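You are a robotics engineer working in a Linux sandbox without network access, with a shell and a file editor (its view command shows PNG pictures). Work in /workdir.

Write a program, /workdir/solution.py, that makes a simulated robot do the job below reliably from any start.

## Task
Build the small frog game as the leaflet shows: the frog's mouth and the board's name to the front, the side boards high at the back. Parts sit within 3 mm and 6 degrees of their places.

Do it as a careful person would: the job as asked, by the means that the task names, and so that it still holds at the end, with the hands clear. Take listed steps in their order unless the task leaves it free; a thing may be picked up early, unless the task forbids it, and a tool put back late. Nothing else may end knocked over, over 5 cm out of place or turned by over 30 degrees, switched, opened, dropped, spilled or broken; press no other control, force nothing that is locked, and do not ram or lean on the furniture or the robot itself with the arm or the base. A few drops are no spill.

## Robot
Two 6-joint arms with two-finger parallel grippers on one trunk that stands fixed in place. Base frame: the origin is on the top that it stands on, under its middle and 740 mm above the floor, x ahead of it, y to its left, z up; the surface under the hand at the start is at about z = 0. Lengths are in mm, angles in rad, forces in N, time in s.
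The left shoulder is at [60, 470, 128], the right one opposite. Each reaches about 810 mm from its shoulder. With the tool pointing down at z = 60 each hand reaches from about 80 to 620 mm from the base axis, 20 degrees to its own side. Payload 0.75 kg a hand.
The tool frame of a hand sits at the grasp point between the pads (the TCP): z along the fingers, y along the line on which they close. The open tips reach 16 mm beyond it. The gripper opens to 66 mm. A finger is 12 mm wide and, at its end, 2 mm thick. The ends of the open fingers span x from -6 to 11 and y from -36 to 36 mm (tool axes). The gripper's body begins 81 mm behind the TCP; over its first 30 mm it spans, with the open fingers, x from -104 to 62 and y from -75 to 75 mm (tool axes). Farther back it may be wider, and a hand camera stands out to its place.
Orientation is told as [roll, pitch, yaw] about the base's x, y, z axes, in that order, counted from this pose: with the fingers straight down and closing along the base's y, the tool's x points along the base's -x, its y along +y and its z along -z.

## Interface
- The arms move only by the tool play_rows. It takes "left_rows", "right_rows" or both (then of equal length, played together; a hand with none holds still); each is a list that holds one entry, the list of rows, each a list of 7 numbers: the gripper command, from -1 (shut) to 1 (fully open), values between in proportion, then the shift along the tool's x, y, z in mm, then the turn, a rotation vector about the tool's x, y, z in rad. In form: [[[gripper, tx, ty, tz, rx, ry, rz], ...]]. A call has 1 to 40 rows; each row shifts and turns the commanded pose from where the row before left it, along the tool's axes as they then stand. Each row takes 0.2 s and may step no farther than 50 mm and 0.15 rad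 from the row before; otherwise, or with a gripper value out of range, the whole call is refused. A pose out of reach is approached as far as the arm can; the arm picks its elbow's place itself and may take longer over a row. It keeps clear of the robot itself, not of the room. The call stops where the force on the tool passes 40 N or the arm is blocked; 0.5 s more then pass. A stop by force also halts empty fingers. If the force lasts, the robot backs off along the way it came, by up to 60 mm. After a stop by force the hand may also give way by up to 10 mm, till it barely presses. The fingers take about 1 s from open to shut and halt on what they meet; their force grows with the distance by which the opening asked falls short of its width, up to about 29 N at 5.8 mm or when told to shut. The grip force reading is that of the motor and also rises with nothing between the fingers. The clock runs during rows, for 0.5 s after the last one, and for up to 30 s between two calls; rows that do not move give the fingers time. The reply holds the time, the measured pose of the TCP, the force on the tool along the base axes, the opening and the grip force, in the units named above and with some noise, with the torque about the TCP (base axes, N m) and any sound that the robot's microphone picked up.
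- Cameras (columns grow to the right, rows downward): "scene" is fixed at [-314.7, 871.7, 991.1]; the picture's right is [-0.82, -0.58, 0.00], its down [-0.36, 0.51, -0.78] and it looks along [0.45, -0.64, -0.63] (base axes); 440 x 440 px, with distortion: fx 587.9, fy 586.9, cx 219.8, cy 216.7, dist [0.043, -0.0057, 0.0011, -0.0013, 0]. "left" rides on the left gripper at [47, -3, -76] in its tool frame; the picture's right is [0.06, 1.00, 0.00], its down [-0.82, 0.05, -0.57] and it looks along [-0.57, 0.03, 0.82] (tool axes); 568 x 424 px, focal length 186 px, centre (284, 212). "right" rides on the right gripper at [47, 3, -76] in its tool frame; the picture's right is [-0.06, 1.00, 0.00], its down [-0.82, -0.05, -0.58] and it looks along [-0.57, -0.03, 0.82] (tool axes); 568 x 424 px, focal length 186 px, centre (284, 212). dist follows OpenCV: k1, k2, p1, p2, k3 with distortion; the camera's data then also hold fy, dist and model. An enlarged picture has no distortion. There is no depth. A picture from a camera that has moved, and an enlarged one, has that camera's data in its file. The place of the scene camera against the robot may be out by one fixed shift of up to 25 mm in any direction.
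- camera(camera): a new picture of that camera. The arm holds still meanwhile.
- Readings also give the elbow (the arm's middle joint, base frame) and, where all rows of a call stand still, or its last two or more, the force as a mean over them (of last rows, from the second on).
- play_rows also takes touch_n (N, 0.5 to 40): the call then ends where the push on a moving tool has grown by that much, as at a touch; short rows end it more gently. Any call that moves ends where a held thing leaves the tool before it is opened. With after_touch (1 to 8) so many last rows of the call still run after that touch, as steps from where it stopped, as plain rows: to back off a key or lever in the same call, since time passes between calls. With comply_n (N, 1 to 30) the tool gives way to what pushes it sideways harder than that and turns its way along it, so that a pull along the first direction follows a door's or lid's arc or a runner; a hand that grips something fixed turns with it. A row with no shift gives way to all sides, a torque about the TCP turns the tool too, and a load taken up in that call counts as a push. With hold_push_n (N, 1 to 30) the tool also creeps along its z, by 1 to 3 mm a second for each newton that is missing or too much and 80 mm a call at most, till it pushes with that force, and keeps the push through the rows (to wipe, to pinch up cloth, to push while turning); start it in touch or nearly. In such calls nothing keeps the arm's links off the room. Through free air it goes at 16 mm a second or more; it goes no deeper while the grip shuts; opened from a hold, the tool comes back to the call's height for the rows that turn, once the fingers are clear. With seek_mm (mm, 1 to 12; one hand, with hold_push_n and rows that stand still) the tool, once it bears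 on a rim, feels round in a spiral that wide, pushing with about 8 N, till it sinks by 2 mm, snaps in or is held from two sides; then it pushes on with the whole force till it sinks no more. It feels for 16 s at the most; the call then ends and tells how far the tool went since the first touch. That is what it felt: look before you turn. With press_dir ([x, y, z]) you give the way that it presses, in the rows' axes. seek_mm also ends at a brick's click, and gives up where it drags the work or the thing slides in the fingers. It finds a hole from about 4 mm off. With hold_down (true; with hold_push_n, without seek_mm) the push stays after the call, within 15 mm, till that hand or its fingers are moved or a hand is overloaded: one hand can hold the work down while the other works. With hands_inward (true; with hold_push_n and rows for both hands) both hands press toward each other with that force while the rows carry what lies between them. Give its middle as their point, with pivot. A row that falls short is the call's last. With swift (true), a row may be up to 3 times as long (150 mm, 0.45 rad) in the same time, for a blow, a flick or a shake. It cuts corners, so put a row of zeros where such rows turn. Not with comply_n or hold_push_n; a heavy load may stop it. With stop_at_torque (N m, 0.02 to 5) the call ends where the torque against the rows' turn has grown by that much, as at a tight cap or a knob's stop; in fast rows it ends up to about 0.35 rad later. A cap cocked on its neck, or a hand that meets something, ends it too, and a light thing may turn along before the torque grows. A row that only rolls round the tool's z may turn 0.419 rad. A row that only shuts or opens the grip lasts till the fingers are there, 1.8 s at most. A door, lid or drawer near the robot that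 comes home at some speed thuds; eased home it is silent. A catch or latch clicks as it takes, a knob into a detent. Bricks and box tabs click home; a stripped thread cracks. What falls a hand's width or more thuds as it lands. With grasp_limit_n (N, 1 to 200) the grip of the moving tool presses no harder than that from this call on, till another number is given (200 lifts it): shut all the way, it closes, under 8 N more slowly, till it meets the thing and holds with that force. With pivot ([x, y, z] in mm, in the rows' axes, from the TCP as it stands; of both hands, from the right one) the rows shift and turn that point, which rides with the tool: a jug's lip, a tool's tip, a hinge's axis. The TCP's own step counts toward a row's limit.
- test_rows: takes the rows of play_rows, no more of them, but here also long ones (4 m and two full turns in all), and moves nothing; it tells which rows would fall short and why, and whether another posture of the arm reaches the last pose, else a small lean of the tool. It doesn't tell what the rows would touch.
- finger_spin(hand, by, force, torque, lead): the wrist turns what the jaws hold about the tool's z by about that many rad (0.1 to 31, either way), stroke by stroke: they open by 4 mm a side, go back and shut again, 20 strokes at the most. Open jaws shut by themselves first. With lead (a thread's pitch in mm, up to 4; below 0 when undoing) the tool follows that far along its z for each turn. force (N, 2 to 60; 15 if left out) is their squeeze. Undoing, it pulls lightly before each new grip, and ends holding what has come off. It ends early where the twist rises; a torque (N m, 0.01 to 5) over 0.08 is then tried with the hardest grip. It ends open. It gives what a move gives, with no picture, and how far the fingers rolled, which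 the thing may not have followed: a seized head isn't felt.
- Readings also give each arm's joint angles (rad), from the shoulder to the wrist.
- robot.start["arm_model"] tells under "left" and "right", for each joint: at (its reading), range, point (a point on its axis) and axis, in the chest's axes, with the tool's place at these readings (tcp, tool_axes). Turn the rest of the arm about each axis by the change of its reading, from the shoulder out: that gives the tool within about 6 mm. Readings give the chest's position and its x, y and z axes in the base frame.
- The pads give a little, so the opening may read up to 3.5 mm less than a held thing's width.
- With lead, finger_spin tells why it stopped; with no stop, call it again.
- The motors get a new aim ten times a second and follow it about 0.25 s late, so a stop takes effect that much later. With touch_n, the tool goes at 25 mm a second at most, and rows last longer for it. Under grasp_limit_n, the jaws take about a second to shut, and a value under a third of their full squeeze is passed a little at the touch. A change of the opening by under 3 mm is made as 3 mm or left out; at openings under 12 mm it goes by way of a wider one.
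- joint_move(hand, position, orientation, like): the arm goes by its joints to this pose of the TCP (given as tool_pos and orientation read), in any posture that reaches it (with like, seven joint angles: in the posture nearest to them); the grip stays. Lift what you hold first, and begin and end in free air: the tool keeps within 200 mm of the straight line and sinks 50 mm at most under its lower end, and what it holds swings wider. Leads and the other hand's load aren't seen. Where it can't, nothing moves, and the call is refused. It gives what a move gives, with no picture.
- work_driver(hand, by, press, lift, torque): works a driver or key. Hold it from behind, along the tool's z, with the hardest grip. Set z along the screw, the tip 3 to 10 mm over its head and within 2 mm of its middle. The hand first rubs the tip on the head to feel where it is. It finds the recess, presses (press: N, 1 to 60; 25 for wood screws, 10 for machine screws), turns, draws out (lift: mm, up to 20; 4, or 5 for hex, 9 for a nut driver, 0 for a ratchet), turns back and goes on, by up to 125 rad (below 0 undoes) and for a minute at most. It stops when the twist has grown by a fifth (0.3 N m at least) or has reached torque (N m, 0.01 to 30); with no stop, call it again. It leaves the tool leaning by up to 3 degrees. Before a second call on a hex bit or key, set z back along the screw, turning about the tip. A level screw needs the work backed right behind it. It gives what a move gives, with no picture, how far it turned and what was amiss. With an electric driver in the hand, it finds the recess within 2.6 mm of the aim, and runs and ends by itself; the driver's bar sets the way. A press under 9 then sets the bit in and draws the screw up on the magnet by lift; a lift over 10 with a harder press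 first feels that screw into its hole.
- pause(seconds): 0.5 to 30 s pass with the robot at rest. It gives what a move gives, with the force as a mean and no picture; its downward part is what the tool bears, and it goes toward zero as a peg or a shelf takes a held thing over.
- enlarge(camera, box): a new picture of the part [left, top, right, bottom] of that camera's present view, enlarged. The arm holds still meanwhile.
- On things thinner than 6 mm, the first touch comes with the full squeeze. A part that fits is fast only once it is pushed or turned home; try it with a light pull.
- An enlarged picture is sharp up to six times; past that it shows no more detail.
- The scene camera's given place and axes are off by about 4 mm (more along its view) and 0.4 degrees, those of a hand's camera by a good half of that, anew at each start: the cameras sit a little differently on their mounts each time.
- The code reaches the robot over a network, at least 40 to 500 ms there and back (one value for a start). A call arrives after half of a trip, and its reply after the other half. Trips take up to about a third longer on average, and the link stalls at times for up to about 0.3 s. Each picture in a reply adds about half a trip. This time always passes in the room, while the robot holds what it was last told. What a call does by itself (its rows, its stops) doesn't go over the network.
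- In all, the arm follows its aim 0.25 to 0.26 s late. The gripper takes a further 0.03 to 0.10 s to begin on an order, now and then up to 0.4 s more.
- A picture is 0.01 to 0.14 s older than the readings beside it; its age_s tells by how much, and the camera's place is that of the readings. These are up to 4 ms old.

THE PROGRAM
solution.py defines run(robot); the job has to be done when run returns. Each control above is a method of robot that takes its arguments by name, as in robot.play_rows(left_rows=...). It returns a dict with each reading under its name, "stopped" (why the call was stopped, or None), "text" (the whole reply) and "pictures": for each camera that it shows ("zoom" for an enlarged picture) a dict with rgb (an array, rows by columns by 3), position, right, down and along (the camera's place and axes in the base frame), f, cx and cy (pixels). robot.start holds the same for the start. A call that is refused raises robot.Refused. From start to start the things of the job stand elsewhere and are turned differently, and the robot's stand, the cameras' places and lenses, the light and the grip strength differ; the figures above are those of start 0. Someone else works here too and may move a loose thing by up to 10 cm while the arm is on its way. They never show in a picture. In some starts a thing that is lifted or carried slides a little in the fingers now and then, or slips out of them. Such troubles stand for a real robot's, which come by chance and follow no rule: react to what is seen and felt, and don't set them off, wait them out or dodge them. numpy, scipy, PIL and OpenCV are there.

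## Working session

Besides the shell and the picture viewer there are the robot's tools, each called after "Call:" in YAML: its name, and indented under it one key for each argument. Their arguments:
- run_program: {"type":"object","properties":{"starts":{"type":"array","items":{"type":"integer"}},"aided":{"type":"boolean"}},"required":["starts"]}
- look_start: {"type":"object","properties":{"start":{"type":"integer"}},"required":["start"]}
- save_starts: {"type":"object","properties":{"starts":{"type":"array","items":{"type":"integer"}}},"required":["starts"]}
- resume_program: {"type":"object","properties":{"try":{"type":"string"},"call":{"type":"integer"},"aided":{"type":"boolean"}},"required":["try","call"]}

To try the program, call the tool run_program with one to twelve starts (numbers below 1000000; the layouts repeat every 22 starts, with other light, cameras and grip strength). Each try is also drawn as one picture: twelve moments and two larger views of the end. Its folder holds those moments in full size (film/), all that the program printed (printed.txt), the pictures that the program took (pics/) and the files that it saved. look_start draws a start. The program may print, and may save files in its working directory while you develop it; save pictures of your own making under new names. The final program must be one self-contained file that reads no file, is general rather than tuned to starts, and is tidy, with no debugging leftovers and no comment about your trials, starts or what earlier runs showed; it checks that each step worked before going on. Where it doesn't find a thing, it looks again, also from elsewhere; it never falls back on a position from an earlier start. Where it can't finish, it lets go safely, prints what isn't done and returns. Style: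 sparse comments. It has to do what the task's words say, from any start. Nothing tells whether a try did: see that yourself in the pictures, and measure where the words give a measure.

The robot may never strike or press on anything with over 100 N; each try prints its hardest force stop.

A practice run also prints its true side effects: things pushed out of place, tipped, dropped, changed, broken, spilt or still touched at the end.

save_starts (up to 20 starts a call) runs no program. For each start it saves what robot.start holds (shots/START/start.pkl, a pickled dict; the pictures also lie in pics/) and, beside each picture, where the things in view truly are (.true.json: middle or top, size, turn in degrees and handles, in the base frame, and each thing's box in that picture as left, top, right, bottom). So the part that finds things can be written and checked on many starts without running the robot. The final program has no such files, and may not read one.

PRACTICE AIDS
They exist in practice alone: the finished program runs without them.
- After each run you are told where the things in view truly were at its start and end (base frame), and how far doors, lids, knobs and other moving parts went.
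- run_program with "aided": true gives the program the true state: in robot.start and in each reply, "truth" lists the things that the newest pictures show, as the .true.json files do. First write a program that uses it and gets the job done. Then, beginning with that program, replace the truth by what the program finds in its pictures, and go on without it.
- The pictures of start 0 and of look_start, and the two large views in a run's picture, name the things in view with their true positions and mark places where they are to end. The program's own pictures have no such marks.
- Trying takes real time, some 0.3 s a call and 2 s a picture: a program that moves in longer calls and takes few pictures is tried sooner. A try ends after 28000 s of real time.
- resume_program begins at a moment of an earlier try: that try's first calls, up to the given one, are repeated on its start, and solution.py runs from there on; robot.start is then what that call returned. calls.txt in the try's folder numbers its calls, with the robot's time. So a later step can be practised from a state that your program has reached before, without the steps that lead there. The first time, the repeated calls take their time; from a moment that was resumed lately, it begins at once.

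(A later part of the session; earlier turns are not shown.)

View /tmp/mont.png

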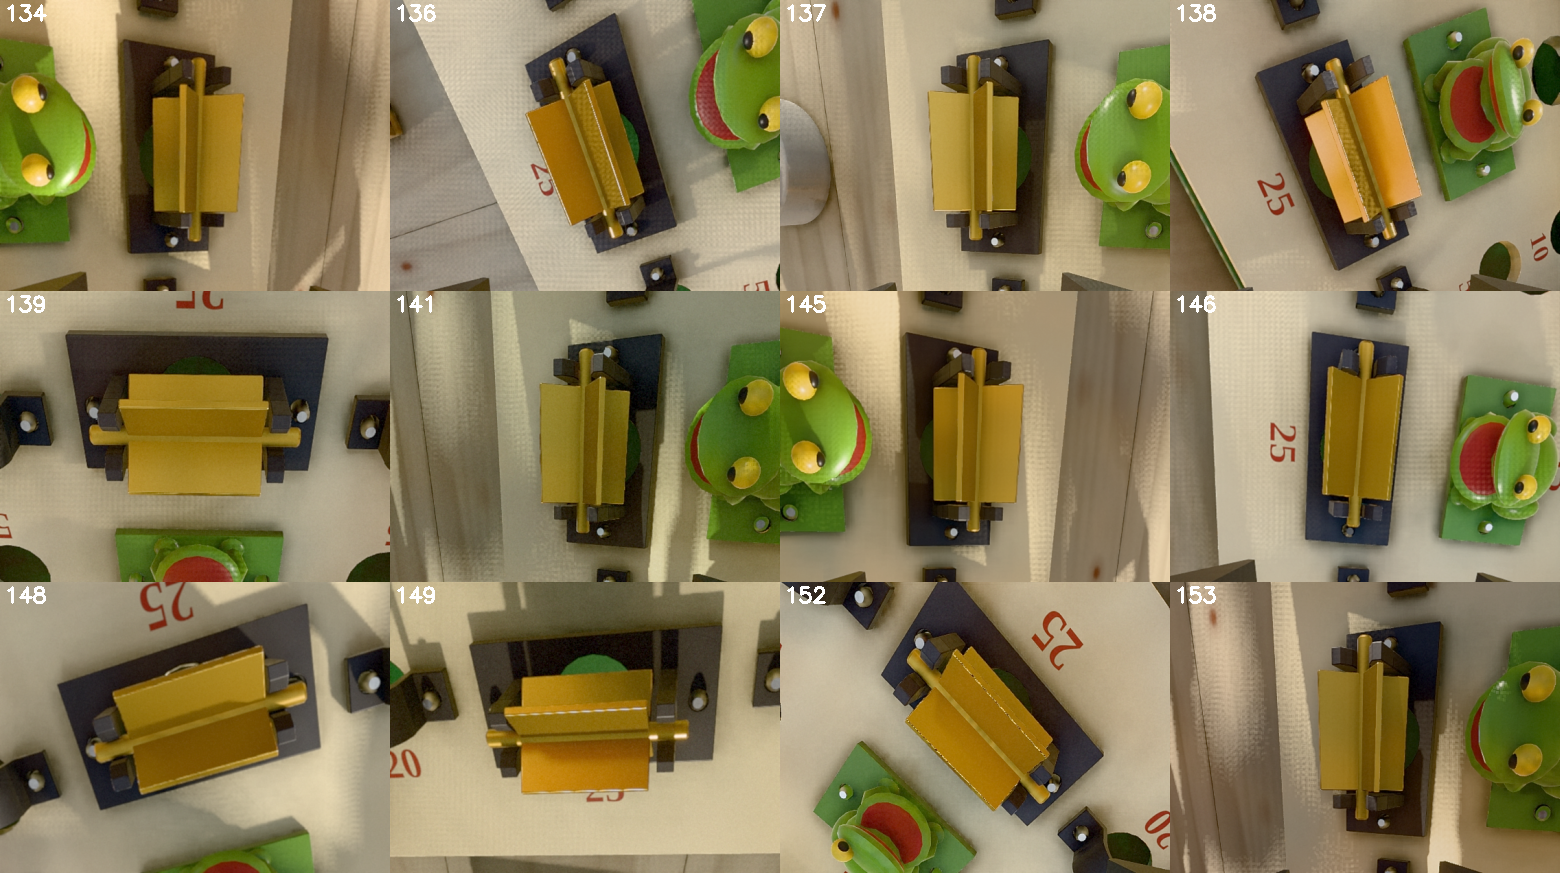

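View /workdir/runs/058_start134/film.png

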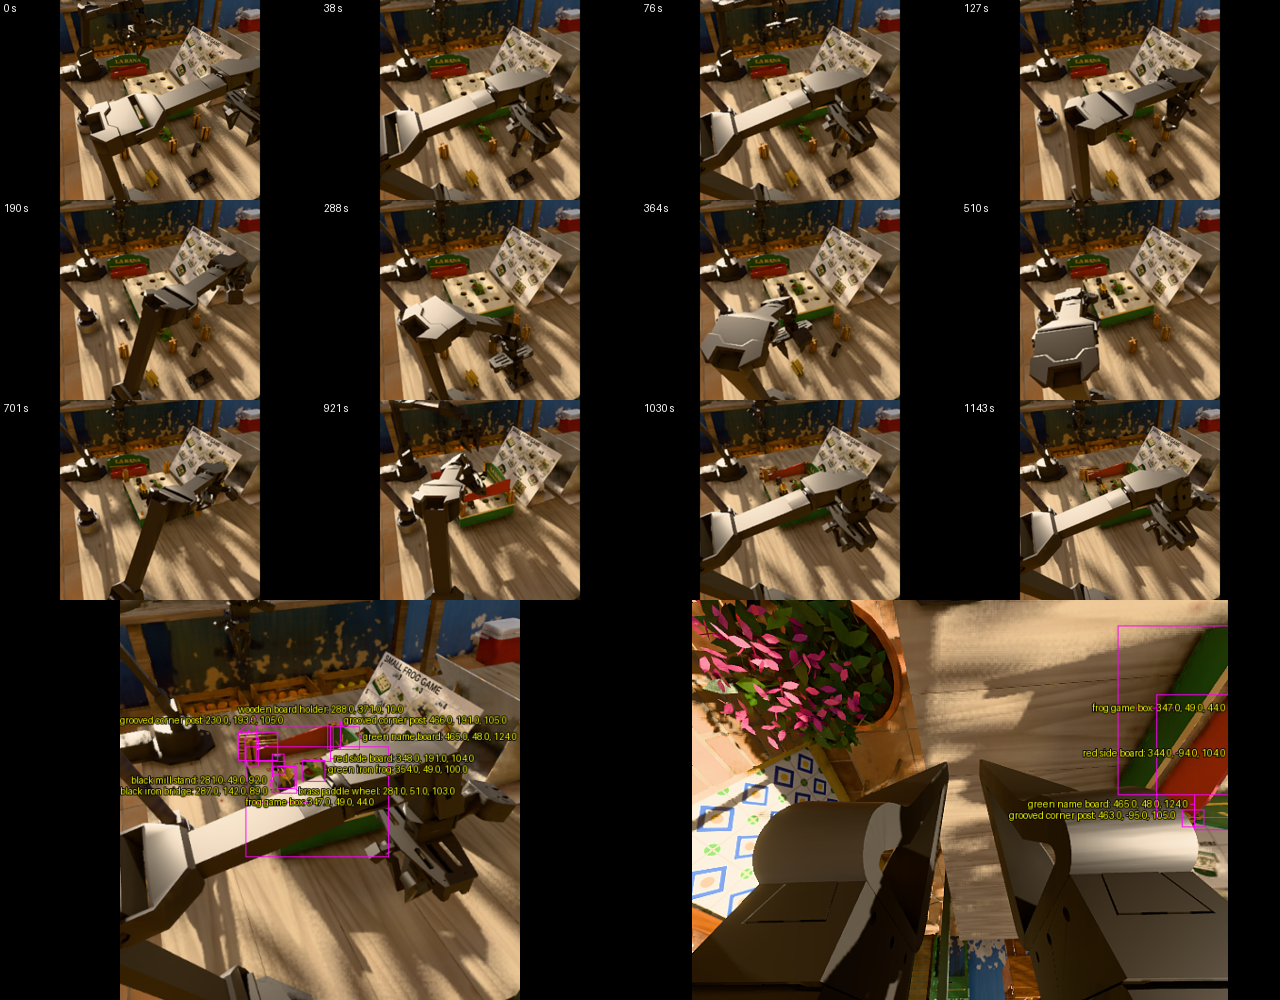

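```bash
cd /workdir && cmp solution.py /tmp/final_v4.py && echo same && python -m py_compile solution.py && ls runs/058_start134 && ls runs/058_start134/pics | grep png | tail -16 && tail -40 runs/058_start134/printed.txt && cat /tmp/mont.py
```

```text
same
calls.txt
film
film.png
pics
printed.txt
solution.py
533_zoom.png
535_left.png
536_zoom.png
539_left.png
540_zoom.png
542_left.png
543_zoom.png
547_right.png
548_zoom.png
550_left.png
551_zoom.png
554_left.png
555_zoom.png
557_left.png
568_left.png
569_zoom.png
stopped in row 8 (right hand): the held thing left the tool; the commanded pose is now the measured one
the paddle wheel has slipped out of the hand
the side board isn't where it was
the frog game is built
import sys,glob,cv2,numpy as np
R,cols,w=sys.argv[1],int(sys.argv[2]),int(sys.argv[3]); ims=[]
for n in sys.argv[4:]:
    im=cv2.imread(glob.glob(f'{R}/pics/{n}_*.png')[0]); h=w*3//4; k=min(w/im.shape[1],h/im.shape[0])
    im=cv2.resize(im,None,fx=k,fy=k,interpolation=cv2.INTER_AREA); im=(255*(im/255.)**.7).astype(np.uint8)
    c=np.zeros((h,w,3),np.uint8); c[:im.shape[0],:im.shape[1]]=im[:h,:w]; cv2.putText(c,n,(4,18),0,.6,(255,255,255),2); ims.append(c)
ims+=[ims[0]*0]*(-len(ims)%cols)
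cv2.imwrite('/tmp/mont.png',np.vstack([np.hstack(ims[i:i+cols]) for i in range(0,len(ims),cols)]))
```

```bash
cd /workdir && python /tmp/mont.py runs/058_start134 4 480 535 536 539 540 542 543 547 548 550 551 554 555 557 568 569 && ls runs/058_start134/film
```

```text
00_0s.png
01_38s.png
02_76s.png
03_127s.png
04_190s.png
05_288s.png
06_364s.png
07_510s.png
08_701s.png
09_921s.png
10_1030s.png
11_1143s.png
```

View /tmp/mont.png

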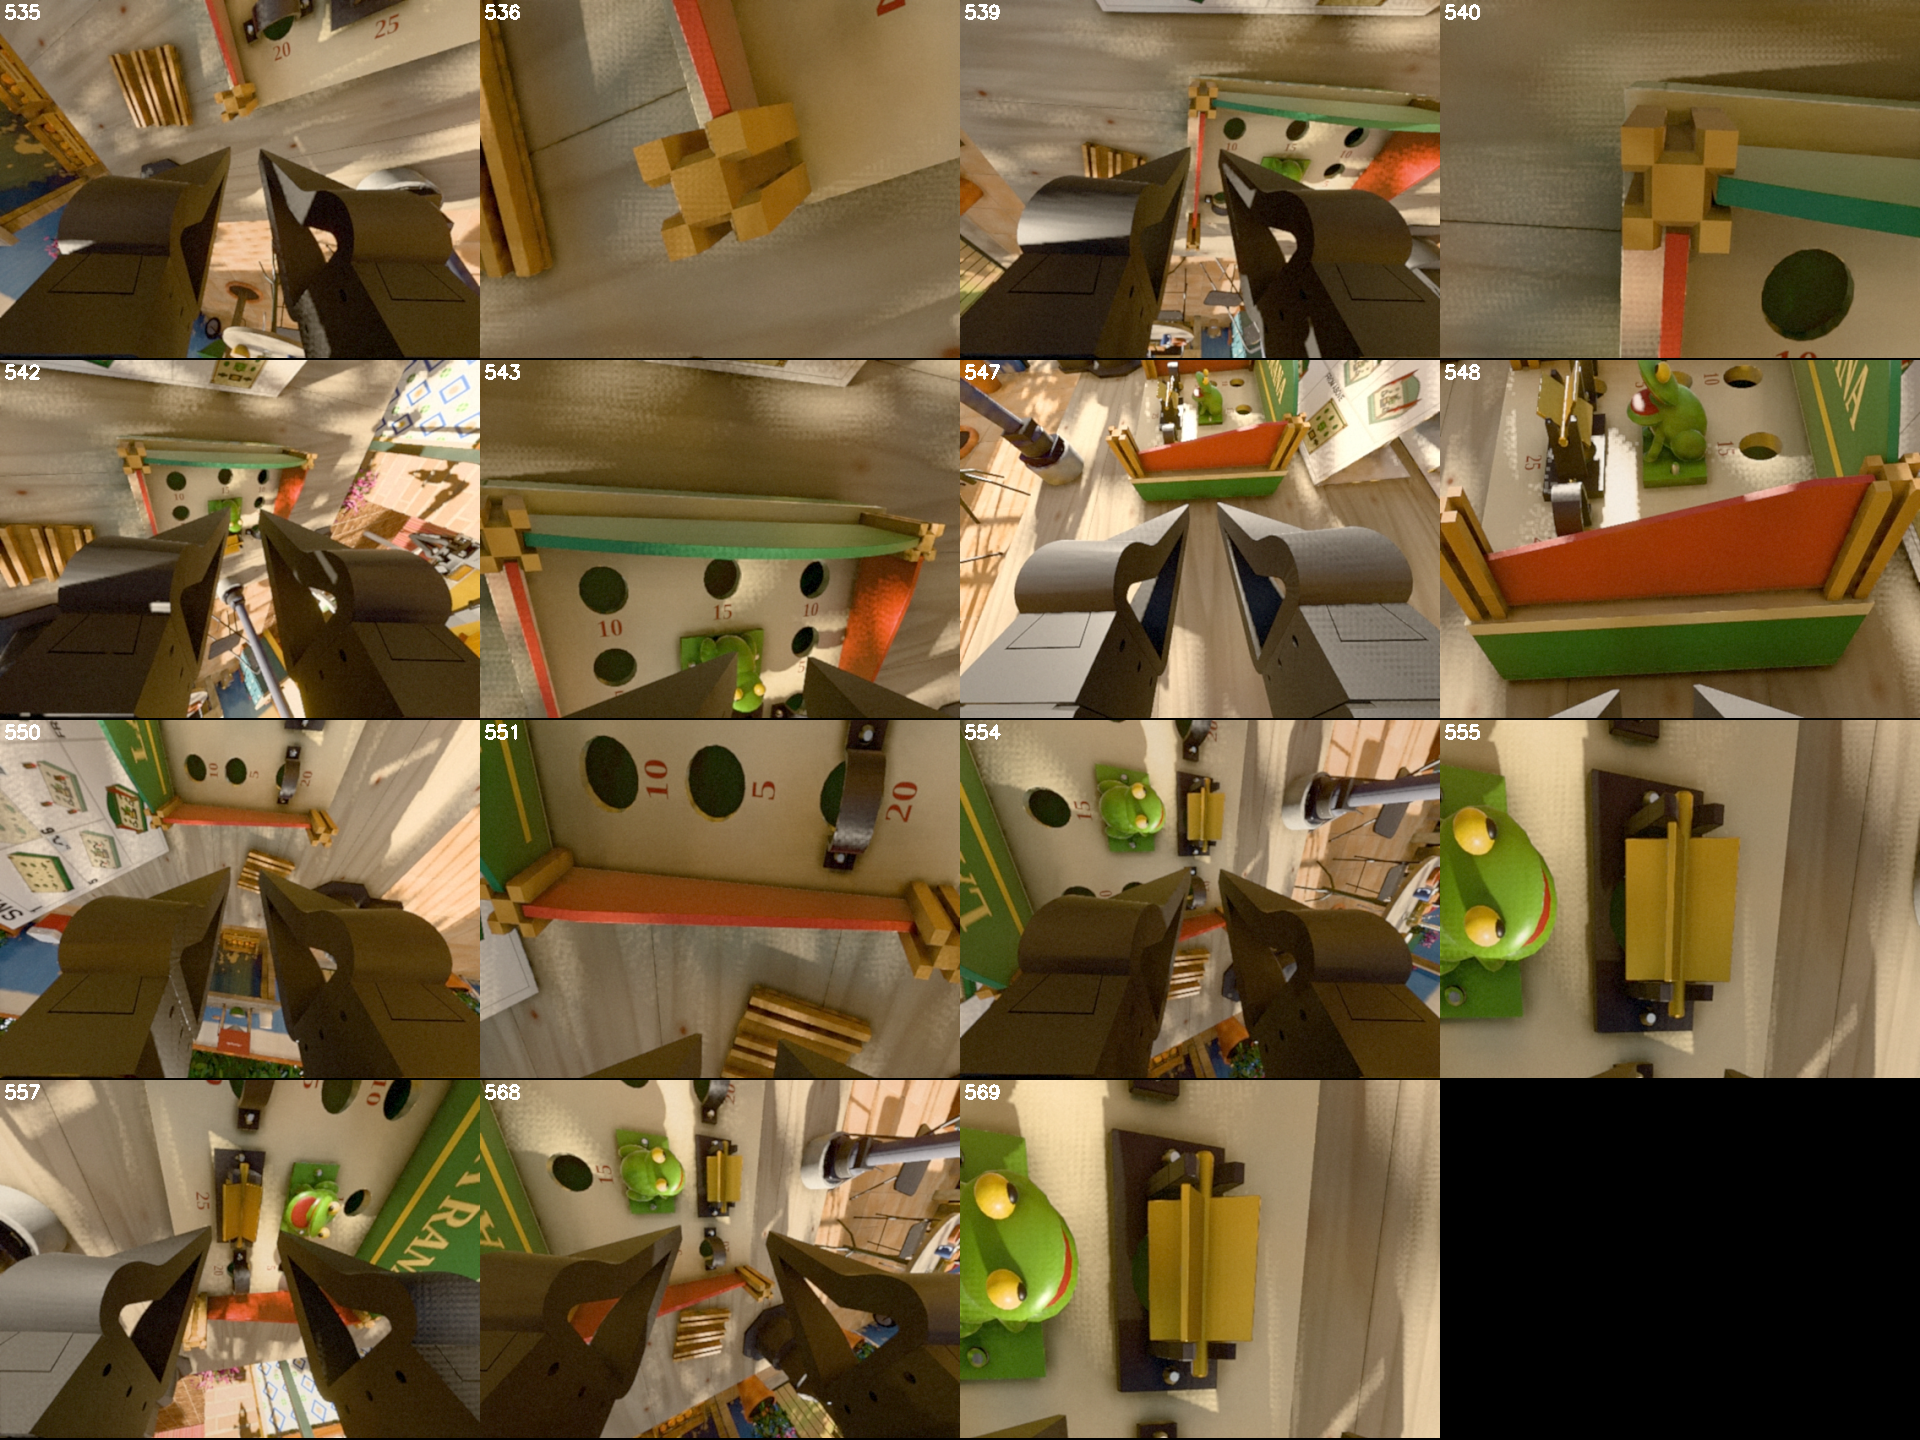

